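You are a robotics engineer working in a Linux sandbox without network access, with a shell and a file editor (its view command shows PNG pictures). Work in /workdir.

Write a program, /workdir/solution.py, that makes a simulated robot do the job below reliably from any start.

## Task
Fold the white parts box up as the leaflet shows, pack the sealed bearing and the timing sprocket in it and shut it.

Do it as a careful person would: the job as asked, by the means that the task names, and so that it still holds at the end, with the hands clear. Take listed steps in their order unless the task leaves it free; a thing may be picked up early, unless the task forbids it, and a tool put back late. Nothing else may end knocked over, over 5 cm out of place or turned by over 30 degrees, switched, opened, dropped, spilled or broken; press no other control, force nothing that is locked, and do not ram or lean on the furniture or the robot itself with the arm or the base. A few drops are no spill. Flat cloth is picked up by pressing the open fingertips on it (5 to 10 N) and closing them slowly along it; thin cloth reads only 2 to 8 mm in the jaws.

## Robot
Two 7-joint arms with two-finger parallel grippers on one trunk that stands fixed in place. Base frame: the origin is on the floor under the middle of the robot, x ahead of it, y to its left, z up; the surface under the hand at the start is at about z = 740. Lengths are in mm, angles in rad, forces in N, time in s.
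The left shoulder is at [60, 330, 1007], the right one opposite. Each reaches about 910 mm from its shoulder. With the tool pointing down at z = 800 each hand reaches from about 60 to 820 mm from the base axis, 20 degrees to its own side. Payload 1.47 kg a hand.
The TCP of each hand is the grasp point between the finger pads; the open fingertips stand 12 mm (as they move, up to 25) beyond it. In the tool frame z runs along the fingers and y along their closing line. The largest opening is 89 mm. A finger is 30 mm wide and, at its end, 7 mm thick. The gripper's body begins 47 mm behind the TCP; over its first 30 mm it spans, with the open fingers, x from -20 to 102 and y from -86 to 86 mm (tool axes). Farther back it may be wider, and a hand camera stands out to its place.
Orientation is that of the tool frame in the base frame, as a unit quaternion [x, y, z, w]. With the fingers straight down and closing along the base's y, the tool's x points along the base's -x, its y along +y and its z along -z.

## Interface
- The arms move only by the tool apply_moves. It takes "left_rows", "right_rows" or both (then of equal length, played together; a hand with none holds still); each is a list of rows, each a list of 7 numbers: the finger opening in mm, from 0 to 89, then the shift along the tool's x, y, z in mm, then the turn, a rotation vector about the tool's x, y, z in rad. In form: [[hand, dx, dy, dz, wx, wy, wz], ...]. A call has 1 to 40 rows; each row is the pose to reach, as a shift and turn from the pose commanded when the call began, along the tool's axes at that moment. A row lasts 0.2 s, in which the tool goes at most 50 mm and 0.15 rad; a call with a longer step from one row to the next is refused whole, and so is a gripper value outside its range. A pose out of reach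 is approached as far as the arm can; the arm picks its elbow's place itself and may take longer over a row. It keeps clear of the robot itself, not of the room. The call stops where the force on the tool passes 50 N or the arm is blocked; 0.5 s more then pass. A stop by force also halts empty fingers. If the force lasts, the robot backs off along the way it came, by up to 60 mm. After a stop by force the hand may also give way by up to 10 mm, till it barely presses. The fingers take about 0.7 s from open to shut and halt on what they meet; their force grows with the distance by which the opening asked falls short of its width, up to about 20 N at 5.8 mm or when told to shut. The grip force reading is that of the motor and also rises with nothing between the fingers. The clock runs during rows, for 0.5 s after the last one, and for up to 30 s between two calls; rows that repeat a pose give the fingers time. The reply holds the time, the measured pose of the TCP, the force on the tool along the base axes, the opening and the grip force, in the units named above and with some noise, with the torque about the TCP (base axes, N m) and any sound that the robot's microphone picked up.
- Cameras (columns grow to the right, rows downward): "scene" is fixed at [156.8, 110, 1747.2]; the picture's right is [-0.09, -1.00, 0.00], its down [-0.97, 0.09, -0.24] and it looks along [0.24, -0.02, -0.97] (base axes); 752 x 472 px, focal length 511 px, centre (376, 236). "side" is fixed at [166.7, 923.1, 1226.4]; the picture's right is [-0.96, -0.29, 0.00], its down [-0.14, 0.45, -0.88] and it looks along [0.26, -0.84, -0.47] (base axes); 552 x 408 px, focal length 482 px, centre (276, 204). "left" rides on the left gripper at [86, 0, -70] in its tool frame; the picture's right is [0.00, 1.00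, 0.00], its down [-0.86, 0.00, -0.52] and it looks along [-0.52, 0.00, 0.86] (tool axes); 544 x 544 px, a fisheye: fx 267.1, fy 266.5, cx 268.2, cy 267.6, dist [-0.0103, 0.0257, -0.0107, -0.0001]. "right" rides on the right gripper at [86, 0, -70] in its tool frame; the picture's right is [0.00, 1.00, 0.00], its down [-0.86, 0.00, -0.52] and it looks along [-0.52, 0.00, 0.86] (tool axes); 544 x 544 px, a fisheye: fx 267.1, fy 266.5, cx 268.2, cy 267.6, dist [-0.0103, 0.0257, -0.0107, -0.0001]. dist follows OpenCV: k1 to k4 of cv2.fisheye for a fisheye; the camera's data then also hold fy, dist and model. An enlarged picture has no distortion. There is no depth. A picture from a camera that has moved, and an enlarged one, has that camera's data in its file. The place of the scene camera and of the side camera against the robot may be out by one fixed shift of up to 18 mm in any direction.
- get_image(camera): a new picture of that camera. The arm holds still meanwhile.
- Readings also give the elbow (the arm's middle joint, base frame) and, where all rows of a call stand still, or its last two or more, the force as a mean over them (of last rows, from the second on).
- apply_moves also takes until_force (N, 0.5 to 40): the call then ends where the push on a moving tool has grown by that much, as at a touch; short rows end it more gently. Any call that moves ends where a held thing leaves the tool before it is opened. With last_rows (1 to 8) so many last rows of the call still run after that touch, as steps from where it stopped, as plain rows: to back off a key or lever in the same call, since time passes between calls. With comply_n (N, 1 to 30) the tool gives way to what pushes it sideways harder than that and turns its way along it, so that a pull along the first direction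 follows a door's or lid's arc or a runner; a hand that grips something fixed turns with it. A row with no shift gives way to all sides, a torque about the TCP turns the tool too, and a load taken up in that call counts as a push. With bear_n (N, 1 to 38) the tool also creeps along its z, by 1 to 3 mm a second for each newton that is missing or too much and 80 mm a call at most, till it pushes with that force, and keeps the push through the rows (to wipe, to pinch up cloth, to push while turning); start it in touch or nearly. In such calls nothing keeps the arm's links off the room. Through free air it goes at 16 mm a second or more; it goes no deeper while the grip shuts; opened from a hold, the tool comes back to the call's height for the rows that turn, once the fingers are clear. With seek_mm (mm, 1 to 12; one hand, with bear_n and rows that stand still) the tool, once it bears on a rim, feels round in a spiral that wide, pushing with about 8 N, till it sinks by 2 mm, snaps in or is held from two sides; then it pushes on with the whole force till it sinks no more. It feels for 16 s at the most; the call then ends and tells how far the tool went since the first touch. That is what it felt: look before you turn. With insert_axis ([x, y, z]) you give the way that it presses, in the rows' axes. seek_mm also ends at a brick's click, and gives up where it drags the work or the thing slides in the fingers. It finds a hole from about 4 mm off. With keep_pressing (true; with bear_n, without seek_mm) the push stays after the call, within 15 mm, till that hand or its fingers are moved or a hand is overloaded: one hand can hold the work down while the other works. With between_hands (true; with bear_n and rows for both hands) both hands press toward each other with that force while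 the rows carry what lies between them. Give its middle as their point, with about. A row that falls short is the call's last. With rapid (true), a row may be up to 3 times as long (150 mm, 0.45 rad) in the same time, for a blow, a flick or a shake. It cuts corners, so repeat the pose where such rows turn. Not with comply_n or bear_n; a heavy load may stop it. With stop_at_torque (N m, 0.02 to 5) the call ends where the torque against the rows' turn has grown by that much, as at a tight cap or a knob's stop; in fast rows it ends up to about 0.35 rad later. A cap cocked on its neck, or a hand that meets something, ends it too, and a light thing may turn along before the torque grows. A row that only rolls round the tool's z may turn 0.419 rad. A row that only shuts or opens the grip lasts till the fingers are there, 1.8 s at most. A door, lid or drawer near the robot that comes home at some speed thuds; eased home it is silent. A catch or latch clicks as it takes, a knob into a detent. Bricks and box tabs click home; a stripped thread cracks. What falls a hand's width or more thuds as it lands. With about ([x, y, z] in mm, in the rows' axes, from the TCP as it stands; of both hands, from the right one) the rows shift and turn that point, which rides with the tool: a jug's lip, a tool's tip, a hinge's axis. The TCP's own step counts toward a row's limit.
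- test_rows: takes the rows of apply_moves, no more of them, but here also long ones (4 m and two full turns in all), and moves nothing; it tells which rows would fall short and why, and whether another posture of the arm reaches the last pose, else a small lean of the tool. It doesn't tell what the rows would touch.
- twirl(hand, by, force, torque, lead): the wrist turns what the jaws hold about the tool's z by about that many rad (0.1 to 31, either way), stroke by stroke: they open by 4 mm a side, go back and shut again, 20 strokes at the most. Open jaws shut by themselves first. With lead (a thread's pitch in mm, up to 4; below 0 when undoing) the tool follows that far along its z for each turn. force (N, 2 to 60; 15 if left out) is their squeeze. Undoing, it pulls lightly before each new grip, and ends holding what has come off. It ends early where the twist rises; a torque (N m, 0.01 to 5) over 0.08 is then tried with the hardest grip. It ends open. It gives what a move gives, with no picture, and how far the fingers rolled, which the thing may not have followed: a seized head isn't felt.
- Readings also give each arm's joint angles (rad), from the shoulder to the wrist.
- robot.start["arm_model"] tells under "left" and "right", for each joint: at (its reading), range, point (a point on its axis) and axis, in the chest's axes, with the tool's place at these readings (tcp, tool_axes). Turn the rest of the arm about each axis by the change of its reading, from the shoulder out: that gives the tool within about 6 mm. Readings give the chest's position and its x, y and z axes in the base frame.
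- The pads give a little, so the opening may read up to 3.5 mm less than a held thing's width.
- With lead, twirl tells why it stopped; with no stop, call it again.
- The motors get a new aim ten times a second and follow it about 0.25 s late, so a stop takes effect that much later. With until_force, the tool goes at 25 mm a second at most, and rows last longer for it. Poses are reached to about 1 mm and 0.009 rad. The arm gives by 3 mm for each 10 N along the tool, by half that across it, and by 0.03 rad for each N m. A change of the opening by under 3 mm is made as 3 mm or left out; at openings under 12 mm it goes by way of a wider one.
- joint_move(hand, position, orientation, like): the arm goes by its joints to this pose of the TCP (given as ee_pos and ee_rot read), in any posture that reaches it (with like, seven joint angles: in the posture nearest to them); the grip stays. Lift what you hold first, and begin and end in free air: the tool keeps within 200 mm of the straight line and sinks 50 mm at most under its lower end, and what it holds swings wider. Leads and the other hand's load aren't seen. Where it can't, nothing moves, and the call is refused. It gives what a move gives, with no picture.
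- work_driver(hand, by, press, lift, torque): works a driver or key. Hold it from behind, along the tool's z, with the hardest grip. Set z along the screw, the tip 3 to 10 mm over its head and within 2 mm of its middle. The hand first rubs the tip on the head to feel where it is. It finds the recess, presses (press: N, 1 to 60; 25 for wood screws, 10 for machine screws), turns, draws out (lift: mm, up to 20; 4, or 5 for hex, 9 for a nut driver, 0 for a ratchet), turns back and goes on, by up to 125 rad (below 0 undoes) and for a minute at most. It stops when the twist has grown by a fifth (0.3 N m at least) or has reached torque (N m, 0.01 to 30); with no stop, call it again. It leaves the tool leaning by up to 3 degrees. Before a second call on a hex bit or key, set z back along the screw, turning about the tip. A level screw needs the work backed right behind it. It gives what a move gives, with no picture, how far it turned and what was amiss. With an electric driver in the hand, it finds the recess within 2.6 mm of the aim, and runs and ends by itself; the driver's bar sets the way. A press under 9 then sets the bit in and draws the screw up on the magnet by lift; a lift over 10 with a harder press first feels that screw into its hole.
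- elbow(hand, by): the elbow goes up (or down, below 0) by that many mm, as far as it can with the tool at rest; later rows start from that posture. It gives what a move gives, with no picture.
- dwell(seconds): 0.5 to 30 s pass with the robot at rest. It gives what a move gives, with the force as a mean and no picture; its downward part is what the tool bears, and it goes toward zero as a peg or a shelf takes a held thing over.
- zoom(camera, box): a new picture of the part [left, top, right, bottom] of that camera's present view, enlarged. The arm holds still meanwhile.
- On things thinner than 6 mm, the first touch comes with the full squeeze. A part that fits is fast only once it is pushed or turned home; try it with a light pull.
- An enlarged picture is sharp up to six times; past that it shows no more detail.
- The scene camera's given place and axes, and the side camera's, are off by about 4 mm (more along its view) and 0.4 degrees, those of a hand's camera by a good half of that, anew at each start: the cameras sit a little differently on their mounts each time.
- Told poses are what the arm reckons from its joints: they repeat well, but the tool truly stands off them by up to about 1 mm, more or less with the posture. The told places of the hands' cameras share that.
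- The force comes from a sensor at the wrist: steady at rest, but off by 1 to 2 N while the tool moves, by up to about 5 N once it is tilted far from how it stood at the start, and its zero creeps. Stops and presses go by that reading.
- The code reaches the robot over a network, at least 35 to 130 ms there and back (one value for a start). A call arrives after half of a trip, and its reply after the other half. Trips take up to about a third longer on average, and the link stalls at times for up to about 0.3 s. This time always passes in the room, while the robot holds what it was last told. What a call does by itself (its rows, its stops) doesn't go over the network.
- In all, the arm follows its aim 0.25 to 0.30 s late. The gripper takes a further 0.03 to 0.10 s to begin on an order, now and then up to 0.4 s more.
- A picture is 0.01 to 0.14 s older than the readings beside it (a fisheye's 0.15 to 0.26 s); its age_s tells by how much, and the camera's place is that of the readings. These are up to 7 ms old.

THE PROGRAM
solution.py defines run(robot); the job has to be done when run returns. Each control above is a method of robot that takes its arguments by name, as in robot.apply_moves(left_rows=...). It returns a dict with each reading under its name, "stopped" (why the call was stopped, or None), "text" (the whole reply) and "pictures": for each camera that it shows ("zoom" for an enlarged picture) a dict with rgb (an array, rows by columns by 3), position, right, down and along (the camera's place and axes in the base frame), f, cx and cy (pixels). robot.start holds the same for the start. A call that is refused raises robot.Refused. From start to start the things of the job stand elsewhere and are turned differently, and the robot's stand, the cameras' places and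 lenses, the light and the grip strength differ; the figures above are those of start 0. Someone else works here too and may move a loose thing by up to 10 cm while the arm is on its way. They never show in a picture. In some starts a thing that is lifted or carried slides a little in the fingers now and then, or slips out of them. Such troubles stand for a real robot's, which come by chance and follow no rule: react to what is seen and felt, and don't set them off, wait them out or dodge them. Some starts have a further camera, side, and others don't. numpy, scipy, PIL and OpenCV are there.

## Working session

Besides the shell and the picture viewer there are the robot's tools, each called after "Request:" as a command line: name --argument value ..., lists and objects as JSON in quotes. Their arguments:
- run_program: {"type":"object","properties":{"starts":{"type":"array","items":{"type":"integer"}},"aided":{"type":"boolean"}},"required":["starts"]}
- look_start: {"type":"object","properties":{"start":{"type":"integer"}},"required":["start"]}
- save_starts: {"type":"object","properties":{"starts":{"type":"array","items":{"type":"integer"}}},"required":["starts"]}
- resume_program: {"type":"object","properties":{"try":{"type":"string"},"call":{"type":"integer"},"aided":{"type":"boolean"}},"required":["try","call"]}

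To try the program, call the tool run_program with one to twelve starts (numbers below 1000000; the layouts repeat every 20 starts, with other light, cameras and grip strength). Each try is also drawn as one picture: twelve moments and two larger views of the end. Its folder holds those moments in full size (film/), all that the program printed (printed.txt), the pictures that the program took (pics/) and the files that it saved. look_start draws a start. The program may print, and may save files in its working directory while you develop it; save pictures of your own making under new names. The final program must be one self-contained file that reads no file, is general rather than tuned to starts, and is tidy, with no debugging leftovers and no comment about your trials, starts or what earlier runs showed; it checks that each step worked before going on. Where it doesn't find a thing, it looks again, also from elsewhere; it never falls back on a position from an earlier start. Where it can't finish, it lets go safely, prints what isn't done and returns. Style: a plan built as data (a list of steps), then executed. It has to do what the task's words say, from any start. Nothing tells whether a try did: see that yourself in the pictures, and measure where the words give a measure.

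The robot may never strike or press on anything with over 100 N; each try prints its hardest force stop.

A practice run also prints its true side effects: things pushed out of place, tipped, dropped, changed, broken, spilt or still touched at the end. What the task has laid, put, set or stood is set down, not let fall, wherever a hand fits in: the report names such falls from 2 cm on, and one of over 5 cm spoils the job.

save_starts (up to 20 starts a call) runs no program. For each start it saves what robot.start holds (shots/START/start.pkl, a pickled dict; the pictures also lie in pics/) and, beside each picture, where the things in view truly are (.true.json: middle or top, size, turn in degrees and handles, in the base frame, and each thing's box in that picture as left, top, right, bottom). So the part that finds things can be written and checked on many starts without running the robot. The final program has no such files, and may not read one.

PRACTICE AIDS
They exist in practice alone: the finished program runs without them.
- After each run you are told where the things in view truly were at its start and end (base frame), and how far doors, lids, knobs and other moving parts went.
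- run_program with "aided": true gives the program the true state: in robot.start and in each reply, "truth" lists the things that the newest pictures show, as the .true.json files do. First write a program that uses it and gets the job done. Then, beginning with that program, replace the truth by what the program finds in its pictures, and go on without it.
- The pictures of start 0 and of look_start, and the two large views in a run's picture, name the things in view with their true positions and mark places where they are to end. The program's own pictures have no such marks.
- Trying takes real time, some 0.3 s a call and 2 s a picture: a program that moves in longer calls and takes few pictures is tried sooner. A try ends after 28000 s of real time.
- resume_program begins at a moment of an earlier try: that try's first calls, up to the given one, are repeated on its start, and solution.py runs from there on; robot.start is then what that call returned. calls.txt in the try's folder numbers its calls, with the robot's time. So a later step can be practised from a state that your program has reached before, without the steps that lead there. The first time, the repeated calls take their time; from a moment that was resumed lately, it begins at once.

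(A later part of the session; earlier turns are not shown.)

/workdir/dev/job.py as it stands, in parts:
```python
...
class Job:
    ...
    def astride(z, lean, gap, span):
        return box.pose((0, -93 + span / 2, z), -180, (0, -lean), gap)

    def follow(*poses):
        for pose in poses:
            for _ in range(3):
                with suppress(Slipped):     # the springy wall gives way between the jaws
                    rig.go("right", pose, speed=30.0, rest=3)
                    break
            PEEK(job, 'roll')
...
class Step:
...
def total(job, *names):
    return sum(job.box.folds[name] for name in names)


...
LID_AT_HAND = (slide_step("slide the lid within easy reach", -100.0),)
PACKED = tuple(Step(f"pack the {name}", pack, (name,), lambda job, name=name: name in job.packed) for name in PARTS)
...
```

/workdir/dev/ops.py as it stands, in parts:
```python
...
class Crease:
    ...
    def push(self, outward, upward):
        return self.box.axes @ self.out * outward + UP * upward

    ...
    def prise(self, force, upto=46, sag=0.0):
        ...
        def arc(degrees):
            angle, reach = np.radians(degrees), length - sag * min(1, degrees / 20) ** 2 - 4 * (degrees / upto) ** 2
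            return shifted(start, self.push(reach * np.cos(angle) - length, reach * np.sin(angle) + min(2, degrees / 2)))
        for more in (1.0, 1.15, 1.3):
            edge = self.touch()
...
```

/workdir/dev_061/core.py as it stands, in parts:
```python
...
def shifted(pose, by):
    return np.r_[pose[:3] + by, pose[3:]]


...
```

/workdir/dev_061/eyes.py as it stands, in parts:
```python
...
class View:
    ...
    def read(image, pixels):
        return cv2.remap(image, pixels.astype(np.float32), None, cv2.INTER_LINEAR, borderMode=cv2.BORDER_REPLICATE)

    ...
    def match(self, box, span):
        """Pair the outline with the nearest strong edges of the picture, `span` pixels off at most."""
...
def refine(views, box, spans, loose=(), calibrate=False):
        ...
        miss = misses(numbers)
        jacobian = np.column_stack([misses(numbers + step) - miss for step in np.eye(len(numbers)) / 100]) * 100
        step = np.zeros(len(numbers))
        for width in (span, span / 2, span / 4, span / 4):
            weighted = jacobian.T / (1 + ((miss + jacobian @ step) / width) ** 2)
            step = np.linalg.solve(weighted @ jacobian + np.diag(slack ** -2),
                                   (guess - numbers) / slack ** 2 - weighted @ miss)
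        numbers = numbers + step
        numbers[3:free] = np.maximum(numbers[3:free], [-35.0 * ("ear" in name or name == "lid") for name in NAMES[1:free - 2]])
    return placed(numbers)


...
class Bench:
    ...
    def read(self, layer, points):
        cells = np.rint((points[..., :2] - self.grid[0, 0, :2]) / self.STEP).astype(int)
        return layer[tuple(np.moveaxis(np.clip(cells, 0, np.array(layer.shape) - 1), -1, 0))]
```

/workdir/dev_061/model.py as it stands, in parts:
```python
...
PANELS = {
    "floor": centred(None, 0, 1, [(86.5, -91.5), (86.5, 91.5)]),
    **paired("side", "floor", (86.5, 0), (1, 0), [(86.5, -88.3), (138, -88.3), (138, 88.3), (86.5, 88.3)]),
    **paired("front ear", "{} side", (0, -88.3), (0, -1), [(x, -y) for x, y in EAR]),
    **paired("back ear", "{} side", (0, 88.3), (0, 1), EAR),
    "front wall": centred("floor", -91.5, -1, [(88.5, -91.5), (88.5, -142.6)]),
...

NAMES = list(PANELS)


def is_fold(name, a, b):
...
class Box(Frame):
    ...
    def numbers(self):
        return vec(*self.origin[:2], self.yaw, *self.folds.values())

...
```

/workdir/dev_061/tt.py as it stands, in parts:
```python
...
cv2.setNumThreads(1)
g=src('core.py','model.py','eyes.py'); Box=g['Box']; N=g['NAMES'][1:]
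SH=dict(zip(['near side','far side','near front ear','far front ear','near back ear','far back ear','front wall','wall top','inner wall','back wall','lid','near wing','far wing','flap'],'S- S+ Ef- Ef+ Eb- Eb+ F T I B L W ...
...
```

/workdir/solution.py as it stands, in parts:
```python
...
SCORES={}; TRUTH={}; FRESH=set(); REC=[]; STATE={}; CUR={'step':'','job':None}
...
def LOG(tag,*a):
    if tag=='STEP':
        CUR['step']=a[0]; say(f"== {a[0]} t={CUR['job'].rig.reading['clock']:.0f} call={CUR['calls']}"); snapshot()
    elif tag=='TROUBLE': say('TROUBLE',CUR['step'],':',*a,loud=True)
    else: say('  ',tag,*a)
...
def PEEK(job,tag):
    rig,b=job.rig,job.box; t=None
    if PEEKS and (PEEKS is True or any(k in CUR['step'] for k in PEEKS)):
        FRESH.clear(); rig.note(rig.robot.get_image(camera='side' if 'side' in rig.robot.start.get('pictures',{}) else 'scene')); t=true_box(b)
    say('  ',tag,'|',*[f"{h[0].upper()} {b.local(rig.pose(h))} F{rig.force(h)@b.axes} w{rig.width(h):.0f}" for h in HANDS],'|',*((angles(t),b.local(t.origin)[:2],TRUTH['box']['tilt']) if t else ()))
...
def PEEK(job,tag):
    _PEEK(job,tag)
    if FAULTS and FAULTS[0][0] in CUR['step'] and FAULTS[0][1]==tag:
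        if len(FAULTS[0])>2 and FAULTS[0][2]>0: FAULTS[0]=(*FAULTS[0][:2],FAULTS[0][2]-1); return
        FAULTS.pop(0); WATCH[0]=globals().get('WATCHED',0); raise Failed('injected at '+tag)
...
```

```bash
cd /workdir/dev; cat job.py
```

```text
# ---------------------------------------------------------------- what is known of the scene

SIGN = {"left": 1, "right": -1}
RIGHT_SHOULDER = vec(60, -330)
PARK_Y = {"left": 320.0, "right": -130.0}
PARK_HEIGHT = 246.0


class Job:
    """The robot, and what it has seen of the box, the parts and the bench."""

    def __init__(self, robot):
        self.rig = Rig(robot)
        self.cameras = {hand: Camera() for hand in HANDS}
        self.box = self.bench = self.spot = None
        self.parts, self.packed = {}, set()
        self.attempt, self.trouble, self.tabs_home = 0, None, False

    def views(self, hands=HANDS):
        return [View(self.rig.picture(hand), self.cameras[hand]) for hand in hands]

    def overview(self):
        """Pictures of the whole bench from high up, with the hands turned both ways; from elsewhere at each attempt."""
        views, aside = [], 30 * self.attempt * (-1) ** self.attempt
        for yaw, x in ((0, 420), (180, 520)):
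            self.stand({hand: vec(x + aside, (200 - aside / 2) * sign, TABLE_Z + 280, yaw * sign, 0, 0, 0)
                        for hand, sign in SIGN.items()})
            views += self.views()
        return views

    def stand(self, poses):
        """Go to upright poses high up, turn there, and come to rest with the elbows up."""
        rig = self.rig
        rig.move({hand: [np.r_[pose[:3], rig.aim[hand][3], 0, 0, pose[6]]] for hand, pose in poses.items()})
        rig.move({hand: [pose] for hand, pose in poses.items()}, rest=2)
        for hand, pose in poses.items():
            if abs(rig.reading[hand + "_joint angles"][2]) > 0.5:
                rig.straighten(hand, pose)
                rig.go(hand, pose, rest=1)

    def parking(self, hand, yaw, gap=0.0):
        """A place from which the hand's camera looks down on its end of the box."""
        x, y = max(self.spot.origin[0], 430) - 86, PARK_Y[hand] + np.clip(self.box.origin[1], -100, 0)
        return vec(x, y, TABLE_Z + PARK_HEIGHT, SIGN[hand] * max(SIGN[hand] * yaw, 12), 0, 0, gap)

    def park(self, yaw=180):
        self.rig.rise(HANDS, 120)
        self.stand({hand: self.parking(hand, yaw * SIGN[hand]) for hand in HANDS})

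    def look(self, before, after):
        """Clear the view and measure the box and the parts again."""
        self.park()
        views = self.views()
        box = track(views, self.box, before, after)
        if box is None:
            views += self.overview()
            box = track(views, self.box, before, after)
            self.park()
        if box is None:
            raise Failed("the box cannot be made out")
        self.box = box
        for name, known in self.parts.items():
            if self.sees(views, name, box.origin[:2], 66):
                self.packed.add(name)
            elif self.sees(views, name, known, 130):
                self.packed.discard(name)

    def sees(self, views, name, middle, half):
        """Whether the part shows within `half` of `middle`; if so, its place is noted."""
        seen = find_part(views, name, middle, np.broadcast_to(half, 2), self.box, self.bench)
        if seen is not None:
            self.parts[name] = seen
        return seen is not None

    def reach(self, goals):
        """From the parking places to the goals, one hand after the other, if the box still lies as seen."""
        rig = self.rig
        self.stand({hand: self.parking(hand, goal[3], goal[6]) for hand, goal in goals.items()})
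        for hand, goal in goals.items():
            rig.go(hand, changed(goal, z=max(goal[2], TABLE_Z + 110)), rest=2)
        self.confirm(goals)
        rig.move({hand: [goal] for hand, goal in goals.items()}, speed=150.0, rest=2)
        for hand in goals:
            rig.tare(hand)

    def confirm(self, hands):
        if agreement(self.views(hands), self.box) < (0.3 if self.attempt else 0.52):
            raise Failed("the box has been moved")

    def let_go(self):
        """Open what pinches the card and draw each hand back along its fingers, the holding hand last."""
        rig = self.rig
        for hand in sorted(HANDS, key=lambda hand: rig.force(hand)[2]):
            pose = rig.pose(hand)
            if pose[2] < TABLE_Z + 120:
                with suppress(Failed, rig.robot.Refused):
                    rig.go(hand, pose, speed=40.0)
                    if 1.5 < rig.width(hand) < 44:
                        rig.grip(hand, 62)
                    rig.go(hand, shifted(rig.aim[hand], -70 * orientation(pose)[:, 2]), speed=80.0)


# ---------------------------------------------------------------- getting ready

def survey(job):
    """Find the blank, the parts and a free place to work in."""
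    if not job.attempt:
        for hand in HANDS:
            job.rig.straighten(hand, vec(420, 200 * SIGN[hand], TABLE_Z + 280, 0, 0, 0, 0))
    views = job.overview()
    box = search(views, Box(480, 60, 0), 240, 60)
    box = refine(views, box, (12, 8, 6, 4, 2.5, 2, 2), calibrate=True)
    if agreement(views, box) < 0.6:
        raise Failed("the blank cannot be made out")
    job.box, job.bench = box, Bench(views, box)
    job.spot = free_spot(job.bench)
    locate_parts(job, views, PARTS)


def locate_parts(job, views, names):
    for name in names:
        if not job.sees(views, name, (500, -50), (340, 500)):
            raise Failed(f"the {name} cannot be found")


def free_spot(bench):
    """Where the blank lies square to the robot, on the bench, clear of the leaflet and in easy reach."""
    def cost(spot):
        outline = spot.edges()[0]
        crowded = max(0, 50 - bench.read(bench.room, outline).min())
        overhang = max(0, 20 - bench.read(bench.inside, outline).min())
        return 100 * crowded + 10 * overhang + abs(spot.origin[0] - 450)
    return min((Box(x, 0, 0) for x in range(350, 511, 5)), key=cost)


def between(box, goal, share):
    return Box(*(box.numbers() + (goal.numbers() - box.numbers()) * share)[:3])


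def leeway(job, points):
    """How far a part's middle at these points is from the blank's way to its spot and the fingers' places there."""
    swept = [between(job.box, job.spot, share).distance(points) for share in np.linspace(0, 1, 9)]
    fingers = [np.linalg.norm((points - job.spot.point(place))[..., :2], axis=-1) - 20
               for place in ((0, -222, 0), (-160, 0, 0), (160, 0, 0))]
    return np.min(swept + fingers, 0)


def out_of_the_way(job, name):
    return leeway(job, np.r_[job.parts[name], TABLE_Z]) > 42


def move_aside(job, name):
    """Set the part down at the nearest place where it hinders nothing."""
    bench, grid = job.bench, job.bench.grid
    free = (leeway(job, grid) > 65) & (job.spot.local(grid)[..., 1] < -130)
    free &= (bench.read(bench.inside, grid) > 50) & (bench.read(bench.room, grid) > 90)
    free &= abs(np.linalg.norm(grid[..., :2] - RIGHT_SHOULDER, axis=-1) - 430) < 190
    for other in job.parts.keys() - {name}:
        free &= np.linalg.norm(grid[..., :2] - job.parts[other], axis=-1) > 100
    if not free.any():
        raise Failed(f"there is no room for the {name}")
    goal = grid[free][np.linalg.norm(grid[free][:, :2] - job.parts[name], axis=1).argmin()]
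    held = pick_up(job, name)
    carry(job, name, [held, np.r_[goal[:2], held[2:]]], 0.0)


def lies_near(job, spot):
    return np.linalg.norm(job.box.origin - spot.origin) < 18 and abs(job.box.yaw - spot.yaw) < 6


def slide_box(job, goal):
    """Press on the card where it lies flat and draw the box along the bench."""
    rig, box = job.rig, job.box
    front = -117 if abs(box.folds["front wall"]) < 8 else -10
    holds = {"right": ((0, front, CARD), -180, (0, -10))}
    if box.folds["back wall"] < 8:
        holds["left"] = (0, 225, CARD), 180, (0, 10)

    def spots(box):
        return {hand: box.pose(*hold) for hand, hold in holds.items()}
    job.reach({hand: hover(spot) for hand, spot in spots(box).items()})
    press_down(rig, spots(box), 8.0)
    stages = [spots(between(box, goal, share)) for share in np.linspace(0, 1, 21)]
    rig.move({hand: [rig.aim[hand] + stage[hand] - stages[0][hand] for stage in stages] for hand in holds},
             speed=50.0, rest=2)
    lag = {hand: (stages[-1][hand] - rig.pose(hand))[:3] * (1, 1, 0) for hand in holds}
    rig.move({hand: [shifted(rig.aim[hand], lag[hand])] for hand in holds}, speed=30.0, rest=2)
    job.box = goal.folded(box.folds)


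def calibrate(job):
    """See the blank with both hands turned both ways, which shows how the cameras sit on them."""
    views = []
    for yaw, shift in ((0, 130), (180, 0)):
        job.stand({hand: shifted(job.parking(hand, yaw * SIGN[hand]), vec(shift, 0, 0)) for hand in HANDS})
        views += job.views()
    job.box = refine(views, job.box, (6, 4, 2.5, 2, 2), calibrate=True)


# ---------------------------------------------------------------- folding

def fold_side(job, where):
    rig, box, side = job.rig, job.box, SIDES[where]
    crease = Crease(rig, box, "right", 0, (86.5 * side, 0), (side, 0), 52.0)
    hold = box.pose((0, 35, CARD), 270, (0, 28))
    job.reach({"right": crease.ready(), "left": hover(hold)})
    press_down(rig, {"left": hold})
    if box.folds[f"{where} side"] < 15:
        crease.prise(11.0)
    crease.fold_over(151, 8, aside=(0, -25, 0))


def fold_ear(job, where, end):
    """One hand pinches the side wall upright, the other sweeps the ear round."""
    rig, box, side, way = job.rig, job.box, SIDES[where], {"front": -1, "back": 1}[end]
    holder, sweeper = ("left", "right") if end == "front" else ("right", "left")

    def arc(degrees):
        cos, sin = np.cos(np.radians(degrees)), np.sin(np.radians(degrees))
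        ear, behind = vec(-side * sin, way * cos, 0), vec(side * cos, way * sin, 0)
        return box.pose(vec(86.5 * side, 88.3 * way, 22) + 38 * ear + behind * (1.5 + abs(behind) @ [FINGER, 10, 0]), 0)
    first = min(-10, box.folds[f"{where} {end} ear"]) - 16
    job.reach({sweeper: changed(arc(first), z=TABLE_Z + 85),
               holder: box.pose((86.5 * side, -42 * way, 28), -270 * way, (0, -20 * way), gap=56)})
    rig.grip(holder, 0)
    rig.go(sweeper, arc(first), speed=70.0)
    rig.go(sweeper, *map(arc, np.linspace(first + 6, 172, 32)), speed=60.0, rest=2)
    rig.go(sweeper, *map(arc, np.linspace(166, 65, 9)), changed(arc(65), z=TABLE_Z + 85), speed=100.0)
    rig.grip(holder, 56)


def hold_floor(job, goal):
    """The left hand holds the box down by its floor; the right one stands ready at `goal`."""
    hold = job.box.pose((0, 38, CARD), 270, (0, 17))
    job.reach({"right": goal, "left": hover(hold)})
    press_down(job.rig, {"left": hold})


def raise_front(job):
    """Stand the front wall up and crease the inner wall in over the ears."""
    rig, box = job.rig, job.box
    crease = Crease(rig, box, "right", -270, (0, -91.5), (0, -1), 107.8)
    hold_floor(job, crease.ready())
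    if box.folds["front wall"] < 12:
        crease.prise(6.0, upto=42, sag=3.0)
    else:
        rig.go("right", crease.pose(100, 25), crease.pose(75, 55), speed=60.0)
    over = (60, 72), (40, 80), (15, 88), (0, 92), (-15, 90), (-30, 84), (-40, 72), (-42, 65), (-43, 57), (-72, 56)
    rig.go("right", *(crease.pose(*point) for point in over), speed=40.0, rest=2)
    PEEK(job, 'over')
    rig.go("right", *(box.pose(on_inner_wall(90, roll, 40) + (0, FINGER, -3), -270) for roll in (105, 120, 135)),
           speed=30.0, rest=2)
    PEEK(job, 'hook')
    rig.go("right", *(crease.pose(*point) for point in ((-72, 50), (-60, 70), (-30, 100), (0, 110))), speed=50.0)


def roll_front(job):
    """With one finger on either side, turn the inner wall down and squeeze it against the front wall."""
    rig, box = job.rig, job.box

    def rolled(wall, roll):
        tip, lean = on_inner_wall(wall, roll, 36), min(40, (180 - roll) / 2)
        gap = min(62, (tip[1] + 93.5) / np.cos(np.radians(lean))) if roll > 95 else 62
        return box.pose(tip - backward(lean) * gap / 2 + backward(lean - 90) * finger_rise(gap), -180, (0, -lean), gap)

    def astride(z, lean, gap, span):
        return box.pose((0, -93 + span / 2, z), -180, (0, -lean), gap)

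    def follow(*poses):
        for pose in poses:
            for _ in range(3):
                with suppress(Slipped):     # the springy wall gives way between the jaws
                    rig.go("right", pose, speed=30.0, rest=3)
                    break
            PEEK(job, 'roll')
    hold_floor(job, rolled(35, 40))
    follow(*(rolled(*folds) for folds in ((48, 50), (60, 60), (75, 75), (87, 92), (90, 115), (90, 135), (90, 150))))
    follow(astride(18, 3, 30, 30))
    for _ in range(5):
        gap = rig.width("right")
        follow(astride(6, 0, gap + 2, gap), astride(6, 9, 0, gap - 8))
        if rig.width("right") < 18:
            break
        follow(astride(12, 9, 0, gap - 8))
    follow(*(astride(*pose) for pose in ((5, 0, 0, 11), (5, 0, 14, 12), (15, 0, 14, 12), (15, 0, 0, 11), (4, 0, 0, 11))))
    rig.go("right", rig.pose("right"), speed=30.0)
    rig.grip("right", 40)
    rig.go("right", changed(rig.aim["right"], z=TABLE_Z + 105), speed=80.0)
    press_tabs(job)


def press_tabs(job):
    rig, top = job.rig, job.box.pose((0, -88, 56), -270)
    rig.go("right", changed(top, z=TABLE_Z + 105), hover(top), rest=2)
    rig.tare("right")
    PEEK(job, 'above')
    for force in (8, 16, 25, 34):
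        rig.bear({"right": (changed(top, z=min(top[2], rig.pose("right")[2])), UP * force)})
        PEEK(job, 'pressed')
    job.tabs_home = rig.clicks >= 2 or (rig.force("right")[2] > 18 and 52 < rig.pose("right")[2] - TABLE_Z < 57)
    rig.rise(["right"], 110)


def fold_back(job):
    """Hold the back wall down, swing the tray up square to it, and let it back."""
    rig, box = job.rig, job.box
    crease = Crease(rig, box, "right", -270, (0, 91.5), (0, -1), 184.5)
    hold = box.pose((0, 122, CARD), 270, (0, 25))
    job.reach({"right": crease.ready(), "left": hover(hold)})
    press_down(rig, {"left": hold})
    crease.prise(6.0, upto=42)
    crease.swing((42, 50, 62, 76, 90, 76, 62, 48, 36), 6.0)
    rig.go("right", crease.pose(168, 80), crease.pose(192, 70), speed=40.0)
    PEEK(job, 'clear')
    ease_off(rig, "left", 25)


def fold_wing(job, where):
    rig, box, side = job.rig, job.box, SIDES[where]
    crease = Crease(rig, box, "left", 0, (82 * side, 236), (side, 0), 44.3)
    hold = box.pose((-48 * side, 220, CARD), -270, (0, -24))
    job.reach({"left": crease.ready(), "right": hover(hold)})
    press_down(rig, {"right": hold})
    if box.folds[f"{where} wing"] < 15:
        crease.prise({"near": 13.0, "far": 11.0}[where])
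    crease.fold_over(173, 2, aside=(0, 20, 0))
    rig.rise(["left"], 150)
    ease_off(rig, "right", 70)


def fold_flap(job):
    """The flap is left short of square: its spring is what keeps the lid shut."""
    rig, box = job.rig, job.box
    crease = Crease(rig, box, "left", 270, (0, 316), (0, 1), 43.5)
    hold = box.pose((0, 200, CARD), -270, (0, -10))
    job.reach({"left": crease.ready(), "right": hover(hold)})
    press_down(rig, {"right": hold})
    if box.folds["flap"] < 15:
        crease.prise(11.0)
    crease.fold_over(112, 0)
    rig.rise(["left"], 190)
    ease_off(rig, "right", 60)


def crease_lid(job):
    """Get under the lid's end, hold the back wall down, and stand the lid up."""
    rig, box = job.rig, job.box

    def lift(speed, *angles):
        rig.go("left", *(from_behind(box, on_back(158, 0, angle)) for angle in angles), speed=speed)
    hold, outside = box.pose((0, 116, CARD), -270, (0, -14)), from_behind(box, vec(0, 356, 13))
    job.reach({"right": hover(hold, 25), "left": outside})
    lift(80.0, 5)
    PEEK(job, 'under')
    press_down(rig, {"right": hold})
    PEEK(job, 'held')
    lift(110.0, *range(10, 86, 5))
    PEEK(job, 'up')
    lift(120.0, *range(80, 19, -5))
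    PEEK(job, 'down')
    ease_off(rig, "right", 25)
    PEEK(job, 'eased')
    rig.go("left", outside)


# ---------------------------------------------------------------- packing and shutting

LOOKOUT = vec(40, 0, 62)    # where the fingertips stand, from a part, for the hand's camera to see it whole


def grasp_frame(job, name):
    """The part's place, turned so that the hand reaches it and the open fingers keep clear of other things."""
    middle = job.parts[name]

    def clearance(yaw):
        frame = Frame(*middle, yaw)
        fingers = frame.point([(x, y, 0) for x in (-FINGER, 0, FINGER) for y in (-45, 45)])
        others = [np.linalg.norm(fingers[:, :2] - job.parts[other], axis=1).min() - 25
                  for other in job.parts.keys() - {name}]
        reach = 230 - abs(np.linalg.norm(frame.point(LOOKOUT)[:2] - RIGHT_SHOULDER) - 470)
        return min(30, reach, *others, np.abs(job.box.local(fingers)[:, :2]).max(1).min() - 108)
    heading = np.degrees(np.arctan2(*(middle - RIGHT_SHOULDER)[::-1]))
    return Frame(*middle, max(min(0, heading - 20) - np.arange(0, 255, 15), key=clearance))


def sight(job, name):
    """Bring the right hand's camera close over the part, and tell whether it shows there."""
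    rig = job.rig
    job.stand({hand: job.parking(hand, 0 if hand == "right" else 180) for hand in HANDS})
    rig.go("right", grasp_frame(job, name).pose(LOOKOUT + UP * 50, 0))
    for _ in range(3):
        known = job.parts[name]
        rig.go("right", grasp_frame(job, name).pose(LOOKOUT, 0), rest=2)
        if not job.sees(job.views(["right"]), name, known, 110):
            break
        LOG('seen', name, known, job.parts[name], SCORES[name])
        if np.linalg.norm(job.parts[name] - known) < 15:
            return True
    rig.rise(["right"], 120)
    return False


def pick_up(job, name):
    """Grip the part from above, and tell the pose in which it would be lifted a little."""
    rig = job.rig
    if not sight(job, name):
        locate_parts(job, job.overview(), [name])
        if not sight(job, name):
            raise Failed(f"the {name} is not where it was seen")
    frame = grasp_frame(job, name)
    rig.go("right", frame.pose((0, 0, 62), 0, gap=76), rest=2)
    rig.go("right", frame.pose((0, 0, 3), 0, gap=76), speed=60.0, rest=2)
    job.confirm(["left"])
    rig.grip("right", 40, rest=4)
    if not is_holding(rig):
        rig.grip("right", 76)
        raise Failed(f"the jaws did not get the {name}")
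    return frame.pose((0, 0, 28), 0, gap=40)


def is_holding(rig):
    return 44 < rig.width("right") < 56


def set_down(job, name, way, level):
    """Lift the part to the way's first pose, follow the way, and lower it till the surface at `level` takes it."""
    rig = job.rig
    rig.go("right", way[0], speed=60.0)
    rig.go("right", *way[1:], speed=120.0, rest=2)
    if not is_holding(rig):
        raise Failed(f"the {name} slipped out of the jaws")
    rig.tare("right")
    for z in (18, 14, 10, 7, 4.5, 2):
        rig.go("right", changed(way[-1], z=TABLE_Z + level + z), speed=60.0 if z == 18 else 20.0, rest=2)
        if rig.force("right")[2] > 2.5:
            break
    PEEK(job, 'low')
    LOG('set', z, rig.force('right'), rig.width('right'))
    rig.grip("right", 64, rest=3)
    job.parts[name] = way[-1][:2]


def carry(job, name, way, level):
    """Set the part down at the way's end or, if that fails with the part still held, back where it was."""
    try:
        set_down(job, name, way, level)
    except Failed:
        if is_holding(job.rig):
            set_down(job, name, [changed(pose, z=TABLE_Z + 90) for pose in (job.rig.aim["right"], way[0])], 0.0)
        raise


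def pack(job, name):
    box = job.box
    others = [job.parts[other] for other in job.packed]
    slot = max((vec(x, 0, 0) for x in (-35, 35, -46, 46)),
               key=lambda slot: min([66, *(np.linalg.norm(box.point(slot)[:2] - other) for other in others)]))
    held = pick_up(job, name)
    outside = (held - np.r_[box.origin, held[3:]])[:2]
    near = np.r_[box.origin[:2] + outside * min(1, 185 / np.linalg.norm(outside)), held[2:]]
    above = box.pose(slot + UP * 72, -180 * (held[3] < -90), gap=held[6])
    carry(job, name, [held, near, changed(near, z=above[2]), above], CARD)


def tuck_flap(job):
    """The left hand brings the lid over and backs the box; the right one steers the flap in."""
    rig, box = job.rig, job.box
    wall, lid = box.folds["back wall"], box.folds["lid"]

    def at_flap(lid, flap, reach=20):
        return from_front(box, on_back(reach, 88, lid, flap))
    stop = from_front(box, vec(0, -94, 42), 58)
    job.reach({"right": shifted(stop, box.axes @ (0, -12, 0)), "left": from_behind(box, vec(0, 280, 40))})
    rig.move({"right": [stop], "left": [from_behind(box, on_back(25, wall - 10, lid - 10))]}, speed=80.0)
    rig.go("left", *(from_behind(box, on_back(25, *folds)) for folds in np.linspace((wall, lid), (75, 55), 4)),
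           from_behind(box, on_back(25, 87, 58), 45), from_behind(box, on_back(60, 87, 66), 30), speed=40.0, rest=2)
    PEEK(job, 'over')
    clear = box.axes @ (0, -40, 0)
    rig.go("right", shifted(stop, clear), shifted(at_flap(58, 55), clear), at_flap(58, 55), speed=80.0)
    rig.go("right", at_flap(70, 62), speed=30.0, rest=2)
    PEEK(job, 'flap')
    rig.go("left", from_behind(box, on_back(60, 87, 40), 30), from_behind(box, vec(0, 112, 85)),
           from_behind(box, vec(0, 108, 40)), speed=80.0)
    rig.go("left", from_behind(box, on_back(40, 88)), speed=30.0, rest=2)
    rig.go("right", at_flap(71, 80), at_flap(72, 104), speed=30.0, rest=2)
    PEEK(job, 'aimed')
    rig.go("right", at_flap(79, 102), changed(at_flap(79, 102), z=TABLE_Z + 60), speed=30.0, rest=2)
    PEEK(job, 'in')
    rig.go("right", shifted(rig.aim["right"], box.axes @ (0, -15, 0)), speed=50.0)


def shut_lid(job):
    rig, box = job.rig, job.box

    def above(y, z):
        return box.pose((0, y, z), -180, (0, -30))
    if box.folds["back wall"] + box.folds["lid"] < 160:
        tuck_flap(job)
    else:
        job.reach({"right": above(-100, 100), "left": from_behind(box, vec(0, 125, 40))})
        rig.go("left", from_behind(box, on_back(40, 88)), speed=30.0)
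    rig.go("right", above(-100, 100), above(-62, 100), speed=100.0)
    rig.go("right", above(-66, 54), speed=40.0, rest=2)
    rig.wait(8)
    PEEK(job, 'pressed')
    rig.go("right", above(-66, 90), speed=30.0)
    rig.go("left", shifted(rig.aim["left"], box.axes @ (0, 30, 0)), speed=30.0)


# ---------------------------------------------------------------- the plan

@dataclass
class Step:
    what: str
    act: Callable
    args: tuple = ()
    done: Callable = None                       # the check; without one, the action checks itself
    folds: dict = field(default_factory=dict)   # how the panels should stand afterwards
    needs: tuple = ()                           # earlier steps that must still hold


def total(job, *names):
    return sum(job.box.folds[name] for name in names)


def panel_step(name, act, args, rest, least, needs, also=()):
    return Step(f"fold the {name}", act, args, lambda job: total(job, name) >= least, {name: rest, **dict(also)}, needs)


def slide_step(what, y, needs=()):
    def goal(job):
        return Box(job.spot.origin[0], y, 0)
    return Step(what, lambda job: slide_box(job, goal(job)), done=lambda job: lies_near(job, goal(job)), needs=needs)


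CLEAR = tuple(Step(f"move the {name} out of the way", move_aside, (name,), partial(out_of_the_way, name=name))
              for name in PARTS)
AT_SPOT = (*CLEAR, slide_step("slide the blank to a free place", 0.0, CLEAR))
LID_AT_HAND = (slide_step("slide the lid within easy reach", -100.0),)
PACKED = tuple(Step(f"pack the {name}", pack, (name,), lambda job, name=name: name in job.packed) for name in PARTS)

PLAN = [
    Step("find the blank and the parts", survey),
    *AT_SPOT,
    Step("calibrate the cameras", calibrate),
    *(panel_step(f"{where} side", fold_side, (where,), 85, 76, AT_SPOT,
                 {f"{where} front ear": -11, f"{where} back ear": -11}) for where in SIDES),
    *(panel_step(f"{where} {end} ear", fold_ear, (where, end), 90, 72, AT_SPOT)
      for end in ("front", "back") for where in SIDES),
    Step("raise the front wall", raise_front, (),
         lambda job: total(job, "front wall") > 35 and total(job, "front wall", "wall top", "inner wall") > 90,
         {"front wall": 51, "wall top": 48, "inner wall": 18}, AT_SPOT),
    Step("roll the inner wall down till its tabs click", roll_front, (),
         lambda job: job.tabs_home and total(job, "front wall") > 78 and total(job, "wall top", "inner wall") > 150,
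         {"front wall": 89.5, "wall top": 88, "inner wall": 91, "near side": 89, "far side": 89}, AT_SPOT),
    *LID_AT_HAND,
    panel_step("back wall", fold_back, (), 25, 9, LID_AT_HAND),
    *(panel_step(f"{where} wing", fold_wing, (where,), 98, 89, LID_AT_HAND) for where in SIDES),
    panel_step("flap", fold_flap, (), 58, 45, LID_AT_HAND),
    Step("crease the lid", crease_lid, (), lambda job: total(job, "lid") > 25, {"back wall": 25, "lid": 34}, LID_AT_HAND),
    *PACKED,
    Step("shut the lid", shut_lid, (), lambda job: total(job, "back wall") > 81 and total(job, "back wall", "lid") > 176,
         {"back wall": 88, "lid": 93, "flap": 86}, PACKED),
]
ATTEMPTS = 4


def tried(job, action, *args):
    """Whether the action ran to its end; if it did not, the hands let go."""
    try:
        action(*args)
    except (Failed, job.rig.robot.Refused) as trouble:
        LOG('TROUBLE', trouble)
        job.trouble = trouble
        job.let_go()
        return False
    return True


def carry_out(job, step):
    """Act, look, and act again till the step's check holds."""
    before = job.box.folds if job.box else {}
    for attempt in range(ATTEMPTS + 1):
        if step.done and step.done(job):
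            return
        if attempt == ATTEMPTS:
            raise Failed(job.trouble)
        for need in step.needs:
            carry_out(job, need)
        job.attempt, job.trouble = attempt, "its check does not hold"
        if tried(job, step.act, job, *step.args) and not step.done:
            return
        if job.spot and not any(tried(job, job.look, before, step.folds) for _ in range(2)):
            raise Failed(job.trouble)


def run(robot):
    job = Job(robot)
    for index, step in enumerate(PLAN):
        try:
            LOG('STEP', step.what)
            carry_out(job, step)
        except Failed as trouble:
            print(f"Could not {step.what}: {trouble}.")
            print("Not done:", "; ".join(left.what for left in PLAN[index:]))
            return
    print("The box is folded, packed and shut.")
```

```bash
cd /workdir/dev
python3 - <<'E'
import re
def sub(f,a,b):
    s=open(f).read(); assert s.count(a)==1,(f,a,s.count(a)); open(f,'w').write(s.replace(a,b))
sub('eyes.py','''        numbers[3:free] = np.maximum(numbers[3:free], [-35.0 * ("ear" in name or name == "lid") for name in NAMES[1:free - 2]])
''','''        numbers[3:free] = np.maximum(numbers[3:free], LEAST_FOLDS[:free - 3])
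''')
sub('model.py','''NAMES = list(PANELS)
''','''NAMES = list(PANELS)
LEAST_FOLDS = [-35.0 if "ear" in name or name == "lid" else 0.0 for name in NAMES[1:]]    # these can hang backward
''')
sub('job.py','''    Step("crease the lid", crease_lid, (), lambda job: total(job, "lid") > 25, {"back wall": 25, "lid": 34}, LID_AT_HAND),
''','''    Step("crease the lid", crease_lid, (), lambda job: total(job, "lid") > 25,
         {"back wall": 25, "lid": 34}, LID_AT_HAND),
''')
sub('job.py','''    Step("shut the lid", shut_lid, (), lambda job: total(job, "back wall") > 81 and total(job, "back wall", "lid") > 176,
         {"back wall": 88, "lid": 93, "flap": 86}, PACKED),
''','''    Step("shut the lid", shut_lid, (),
         lambda job: total(job, "back wall") > 81 and total(job, "back wall", "lid") > 176,
         {"back wall": 88, "lid": 93, "flap": 86}, PACKED),
''')
sub('job.py','''    follow(*(astride(*pose) for pose in ((5, 0, 0, 11), (5, 0, 14, 12), (15, 0, 14, 12), (15, 0, 0, 11), (4, 0, 0, 11))))
''','''    follow(astride(5, 0, 0, 11), astride(5, 0, 14, 12), astride(15, 0, 14, 12), astride(15, 0, 0, 11),
           astride(4, 0, 0, 11))
''')
sub('ops.py','''            angle, reach = np.radians(degrees), length - sag * min(1, degrees / 20) ** 2 - 4 * (degrees / upto) ** 2
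            return shifted(start, self.push(reach * np.cos(angle) - length, reach * np.sin(angle) + min(2, degrees / 2)))
''','''            cos, sin = np.cos(np.radians(degrees)), np.sin(np.radians(degrees))
            reach = length - sag * min(1, degrees / 20) ** 2 - 4 * (degrees / upto) ** 2
            return shifted(start, self.push(reach * cos - length, reach * sin + min(2, degrees / 2)))
''')
E
cat > mkfinal <<'E'
#!/usr/bin/env python3
import os,re
os.chdir('/workdir/dev')
s=''.join(open(f).read() for f in ('core.py','model.py','eyes.py','ops.py','job.py'))
s=''.join(l for l in s.splitlines(True) if not re.match(r'\s*(LOG\(|PEEK\(|SCORES\[)',l))
s=re.sub(r'\n{4,}','\n\n\n',s).rstrip('\n')+'\n'
open('../solution.py','w').write(s)
E
chmod +x mkfinal; ./mk; timeout 500 python3 mock.py 8 | tail -15; ./mkfinal; cd ..; wc solution.py; grep -n "LOG\|PEEK\|SCORES\|truth\|print(" solution.py; awk 'length>120{print FILENAME":"NR": "length}' solution.py; python3 -m pyflakes solution.py 2>&1 | head
```

```text
TROUBLE fold the back wall : the card's edge slid off the finger
The box is folded, packed and shut.
842.8000000000017 479 49
 1387  7826 64103 solution.py
1384:            print(f"Could not {step.what}: {trouble}.")
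1385:            print("Not done:", "; ".join(left.what for left in PLAN[index:]))
1387:    print("The box is folded, packed and shut.")
python3.13: No module named pyflakes
```

```bash
cd /workdir; python3 - <<'E'
import ast,collections,builtins
src=open('solution.py').read(); t=ast.parse(src)
names=collections.Counter(n.id for n in ast.walk(t) if isinstance(n,ast.Name) and isinstance(n.ctx,ast.Load))
attrs=collections.Counter(n.attr for n in ast.walk(t) if isinstance(n,ast.Attribute) and isinstance(n.ctx,ast.Load))
for n in ast.walk(t):
    if isinstance(n,(ast.FunctionDef,ast.ClassDef)) and not names[n.name] and not attrs[n.name]: print('unused def',n.name)
    if isinstance(n,ast.Attribute) and isinstance(n.ctx,ast.Store) and not attrs[n.attr]: print('unused attr',n.attr)
for n in t.body:
    if isinstance(n,ast.Assign):
        for x in ast.walk(n.targets[0]):
            if isinstance(x,ast.Name) and not names[x.id]: print('unused const',x.id)
    if isinstance(n,(ast.Import,ast.ImportFrom)):
        for a in n.names:
            if not names[a.asname or a.name]: print('unused import',a.name)
for f in ast.walk(t):
    if isinstance(f,ast.FunctionDef):
        st={n.id for n in ast.walk(f) if isinstance(n,ast.Name) and isinstance(n.ctx,ast.Store)}|{a.arg for a in f.args.args}
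        ld={n.id for n in ast.walk(f) if isinstance(n,ast.Name) and isinstance(n.ctx,ast.Load)}
        u=st-ld-{'_','self'}
        if u: print(f.name,u)
defined={n.name for n in ast.walk(t) if isinstance(n,(ast.FunctionDef,ast.ClassDef))}|{n.id for n in ast.walk(t) if isinstance(n,ast.Name) and isinstance(n.ctx,ast.Store)}|{a.arg for a in ast.walk(t) if isinstance(a,ast.arg)}|set(dir(builtins))|{a.asname or a.name for n in ast.walk(t) if isinstance(n,(ast.Import,ast.ImportFrom)) for a in n.names}|{'trouble'}
print('undefined',set(names)-defined)
E
cp solution.py /workdir/final_a.py; mkdir -p dev_final_a; cp dev/*.py dev/mk dev/mkfinal dev_final_a/
```

```text
unused def run
undefined set()
```

Request:
run_program --starts '[67,68,73,75,76,77,78,79,60,64]'

```text
start 67: the program ran to its end; ended at 1084 s after 596 calls; force stops 0; side effects: none; picture: runs/066_start67/film.png
truly, at the start (base frame, mm): white parts box middle [490.0, 57.0, 741.0], turned 2.0 degrees; sealed bearing middle [323.0, -253.0, 749.0], turned -153.0 degrees; white parts box inside top [489.0, 59.0, 743.0], turned 2.0 degrees; timing sprocket middle [423.0, -282.0, 750.0], turned 103.0 degrees; white parts box left side middle [377.0, 54.0, 741.0], turned to 0.0 degrees (shut 90.0, open 0.0); white parts box left back ear middle [375.0, 171.0, 741.0], turned to 0.0 degrees (shut 90.0, open 0.0); white parts box back wall middle [486.0, 174.0, 741.0], turned to -0.0 degrees (shut 90.0, open 0.0); white parts box inner wall middle [494.0, -118.0, 741.0], turned to 0.0 degrees (shut 90.0, open 0.0); white parts box left front ear middle [381.0, -63.0, 741.0], turned to -0.0 degrees (shut 90.0, open 0.0); white parts box left lid wing middle [381.0, 287.0, 741.0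], turned to 0.0 degrees (shut 90.0, open 0.0); white parts box wall top middle [493.0, -89.0, 741.0], turned to -0.0 degrees (shut 90.0, open 0.0); white parts box lid middle [484.0, 286.0, 741.0], turned to 0.0 degrees (shut 90.0, open 0.0); white parts box front wall middle [493.0, -60.0, 741.0], turned to -0.0 degrees (shut 90.0, open 0.0); white parts box right side middle [602.0, 60.0, 741.0], turned to 0.0 degrees (shut 90.0, open 0.0); white parts box right back ear middle [598.0, 177.0, 741.0], turned to 0.0 degrees (shut 90.0, open 0.0); white parts box right lid wing middle [585.0, 292.0, 741.0], turned to 0.0 degrees (shut 90.0, open 0.0)
truly, at the end (base frame, mm): white parts box middle [454.0, -93.0, 741.0], turned 1.0 degrees; sealed bearing middle [420.0, -94.0, 752.0], turned -73.0 degrees; white parts box inside top [454.0, -91.0, 743.0], turned 1.0 degrees; timing sprocket middle [488.0, -92.0, 753.0], turned 118.0 degrees; white parts box wall top middle [456.0, -182.0, 792.0], turned to 90.6 degrees (shut 90.0, open 0.0); white parts box left front ear middle [398.0, -183.0, 767.0], turned to 89.6 degrees (shut 90.0, open 0.0); white parts box front wall middle [456.0, -185.0, 767.0], turned to 89.4 degrees (shut 90.0, open 0.0); white parts box lid flap middle [456.0, -173.0, 768.0], turned to 86.3 degrees (shut 90.0, open 0.0); white parts box inner wall middle [456.0, -178.0, 767.0], turned to 88.6 degrees (shut 90.0, open 0.0); white parts box left lid wing middle [374.0, -91.0, 771.0], turned to 96.9 degrees (shut 90.0, open 0.0); white parts box lid middle [454.0, -86.0, 791.0], turned to 93.4 degrees (shut 90.0, open 0.0); white parts box left side middle [367.0, -95.0, 767.0], turned to 89.4 degrees (shut 90.0, open 0.0); white parts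 box right front ear middle [513.0, -180.0, 767.0], turned to 89.6 degrees (shut 90.0, open 0.0); white parts box right lid wing middle [533.0, -87.0, 771.0], turned to 97.8 degrees (shut 90.0, open 0.0); white parts box left back ear middle [394.0, -6.0, 767.0], turned to 89.4 degrees (shut 90.0, open 0.0); white parts box right side middle [541.0, -91.0, 767.0], turned to 89.4 degrees (shut 90.0, open 0.0)
truly, parts that move: white parts box left side turns from 90 (shut) to 0 (open) degrees: 0 at the start, 0 to 144.4 on the way, 89.4 at the end; white parts box left back ear turns from 90 (shut) to 0 (open) degrees: 0 at the start, -22.9 to 171.3 on the way, 89.4 at the end; white parts box back wall turns from 90 (shut) to 0 (open) degrees: -0 at the start, -0.1 to 89.6 on the way, 87.6 at the end; white parts box inner wall turns from 90 (shut) to 0 (open) degrees: 0 at the start, 0 to 109.5 on the way, 88.6 at the end; white parts box left front ear turns from 90 (shut) to 0 (open) degrees: -0 at the start, -22.9 to 169.6 on the way, 89.6 at the end; white parts box left lid wing turns from 90 (shut) to 0 (open) degrees: 0 at the start, 0 to 171.2 on the way, 96.9 at the end; white parts box wall top turns from 90 (shut) to 0 (open) degrees: -0 at the start, -0 to 98.2 on the way, 90.6 at the end; white parts box lid turns from 90 (shut) to 0 (open) degrees: 0 at the start, -1.8 to 93.4 on the way, 93.4 at the end
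The box is folded, packed and shut.

start 68: the program ran to its end; ended at 1265 s after 704 calls; force stops 0; side effects: none; picture: runs/066_start68/film.png
truly, at the start (base frame, mm): white parts box middle [466.0, 94.0, 741.0], turned 30.0 degrees; sealed bearing middle [449.0, -127.0, 749.0], turned -120.0 degrees; white parts box inside top [466.0, 96.0, 743.0], turned 30.0 degrees; timing sprocket middle [681.0, -139.0, 750.0], turned 62.0 degrees; white parts box right back ear middle [504.0, 252.0, 741.0], turned to 0.0 degrees (shut 90.0, open 0.0); white parts box back wall middle [407.0, 196.0, 741.0], turned to -0.0 degrees (shut 90.0, open 0.0); white parts box right lid wing middle [437.0, 347.0, 741.0], turned to 0.0 degrees (shut 90.0, open 0.0); white parts box lid middle [350.0, 292.0, 741.0], turned to 0.0 degrees (shut 90.0, open 0.0); white parts box right side middle [563.0, 151.0, 741.0], turned to -0.0 degrees (shut 90.0, open 0.0); white parts box left back ear middle [311.0, 138.0, 741.0], turned to 0.0 degrees (shut 90.0, open 0.0); white parts box left lid wing middle [261.0, 243.0, 741.0], turned to 0.0 degrees (shut 90.0, open 0.0); white parts box lid flap middle [296.0, 385.0, 741.0], turned to 0.0 degrees (shut 90.0, open 0.0); white parts box left side middle [370.0, 38.0, 741.0], turned to 0.0 degrees (shut 90.0, open 0.0); white parts box right front ear middle [622.0, 50.0, 741.0], turned to -0.0 degrees (shut 90.0, open 0.0); leaflet middle [807.0, 268.0, 873.0], turned -81.0 degrees; white parts box front wall middle [526.0, -7.0, 741.0], turned to -0.0 degrees (shut 90.0, open 0.0)
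truly, at the end (base frame, mm): white parts box middle [481.0, -96.0, 741.0], turned 0.0 degrees; sealed bearing middle [446.0, -96.0, 752.0], turned -51.0 degrees; white parts box inside top [481.0, -94.0, 743.0], turned 0.0 degrees; timing sprocket middle [514.0, -96.0, 753.0], turned 110.0 degrees; white parts box wall top middle [481.0, -185.0, 793.0], turned to 89.2 degrees (shut 90.0, open 0.0); white parts box left front ear middle [424.0, -185.0, 767.0], turned to 89.6 degrees (shut 90.0, open 0.0); white parts box lid flap middle [481.0, -176.0, 769.0], turned to 86.7 degrees (shut 90.0, open 0.0); white parts box front wall middle [481.0, -188.0, 767.0], turned to 89.4 degrees (shut 90.0, open 0.0); white parts box inner wall middle [481.0, -181.0, 767.0], turned to 90.0 degrees (shut 90.0, open 0.0); white parts box lid middle [481.0, -89.0, 791.0], turned to 93.0 degrees (shut 90.0, open 0.0); white parts box left lid wing middle [401.0, -92.0, 772.0], turned to 95.5 degrees (shut 90.0, open 0.0); white parts box left side middle [394.0, -96.0, 767.0], turned to 89.4 degrees (shut 90.0, open 0.0); white parts box right lid wing middle [560.0, -92.0, 772.0], turned to 97.8 degrees (shut 90.0, open 0.0); white parts box right side middle [568.0, -96.0, 767.0], turned to 89.4 degrees (shut 90.0, open 0.0); white parts box left back ear middle [422.0, -8.0, 767.0], turned to 89.5 degrees (shut 90.0, open 0.0); white parts box back wall middle [480.0, -3.0, 767.0], turned to 87.6 degrees (shut 90.0, open 0.0)
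truly, parts that move: white parts box right back ear turns from 90 (shut) to 0 (open) degrees: 0 at the start, -19.1 to 171.5 on the way, 89.5 at the end; white parts box back wall turns from 90 (shut) to 0 (open) degrees: -0 at the start, -1.9 to 89.3 on the way, 87.6 at the end; white parts box right lid wing turns from 90 (shut) to 0 (open) degrees: 0 at the start, 0 to 172 on the way, 97.8 at the end; white parts box lid turns from 90 (shut) to 0 (open) degrees: 0 at the start, -1.8 to 93 on the way, 93 at the end; white parts box right side turns from 90 (shut) to 0 (open) degrees: -0 at the start, -0 to 143.1 on the way, 89.4 at the end; white parts box left back ear turns from 90 (shut) to 0 (open) degrees: 0 at the start, -24.3 to 170.7 on the way, 89.5 at the end; white parts box left lid wing turns from 90 (shut) to 0 (open) degrees: 0 at the start, 0 to 168.5 on the way, 95.5 at the end; white parts box lid flap turns from 90 (shut) to 0 (open) degrees: 0 at the start, 0 to 112.8 on the way, 86.7 at the end
The box is folded, packed and shut.

start 73: the program ran to its end; ended at 1110 s after 621 calls; force stops 0; side effects: pk bearing was dropped, not set down; sealed bearing was let fall 5 cm into its place; picture: runs/066_start73/film.png
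truly, at the start (base frame, mm): white parts box middle [535.0, 61.0, 741.0], turned -21.0 degrees; sealed bearing middle [541.0, -216.0, 749.0], turned -160.0 degrees; white parts box inside top [536.0, 63.0, 743.0], turned -21.0 degrees; timing sprocket middle [730.0, -181.0, 750.0], turned -112.0 degrees; white parts box left side middle [430.0, 101.0, 741.0], turned to 0.0 degrees (shut 90.0, open 0.0); white parts box left back ear middle [471.0, 210.0, 741.0], turned to 0.0 degrees (shut 90.0, open 0.0); white parts box back wall middle [576.0, 171.0, 741.0], turned to -0.0 degrees (shut 90.0, open 0.0); white parts box inner wall middle [473.0, -102.0, 741.0], turned to 0.0 degrees (shut 90.0, open 0.0); white parts box left front ear middle [389.0, -9.0, 741.0], turned to -0.0 degrees (shut 90.0, open 0.0); white parts box wall top middle [483.0, -76.0, 741.0], turned to -0.0 degrees (shut 90.0, open 0.0); white parts box front wall middle [494.0, -49.0, 741.0], turned to -0.0 degrees (shut 90.0, open 0.0); white parts box left lid wing middle [522.0, 315.0, 741.0], turned to 0.0 degrees (shut 90.0, open 0.0); white parts box lid middle [616.0, 276.0, 741.0], turned to 0.0 degrees (shut 90.0, open 0.0); white parts box right front ear middle [598.0, -88.0, 741.0], turned to -0.0 degrees (shut 90.0, open 0.0); white parts box right side middle [640.0, 22.0, 741.0], turned to 0.0 degrees (shut 90.0, open 0.0); white parts box right back ear middle [681.0, 131.0, 741.0], turned to 0.0 degrees (shut 90.0, open 0.0)
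truly, at the end (base frame, mm): white parts box middle [511.0, -90.0, 741.0], turned -1.0 degrees; sealed bearing middle [547.0, -198.0, 766.0], turned -180.0 degrees; white parts box inside top [511.0, -88.0, 743.0], turned -1.0 degrees; timing sprocket middle [730.0, -181.0, 750.0], turned -112.0 degrees; white parts box lid flap middle [515.0, 126.0, 930.0], turned to 60.6 degrees (shut 90.0, open 0.0); white parts box left lid wing middle [435.0, 78.0, 851.0], turned to 97.8 degrees (shut 90.0, open 0.0); white parts box wall top middle [510.0, -178.0, 793.0], turned to 89.5 degrees (shut 90.0, open 0.0); white parts box lid middle [514.0, 92.0, 838.0], turned to 34.0 degrees (shut 90.0, open 0.0); white parts box left front ear middle [452.0, -177.0, 767.0], turned to 89.6 degrees (shut 90.0, open 0.0); white parts box front wall middle [510.0, -182.0, 767.0], turned to 89.4 degrees (shut 90.0, open 0.0); white parts box inner wall middle [510.0, -174.0, 767.0], turned to 89.7 degrees (shut 90.0, open 0.0); white parts box left side middle [425.0, -88.0, 767.0], turned to 89.2 degrees (shut 90.0, open 0.0); white parts box right lid wing middle [593.0, 76.0, 851.0], turned to 98.5 degrees (shut 90.0, open 0.0); white parts box right front ear middle [567.0, -179.0, 767.0], turned to 89.6 degrees (shut 90.0, open 0.0); white parts box right side middle [598.0, -91.0, 767.0], turned to 89.2 degrees (shut 90.0, open 0.0); white parts box left back ear middle [454.0, 0.0, 767.0], turned to 88.5 degrees (shut 90.0, open 0.0)
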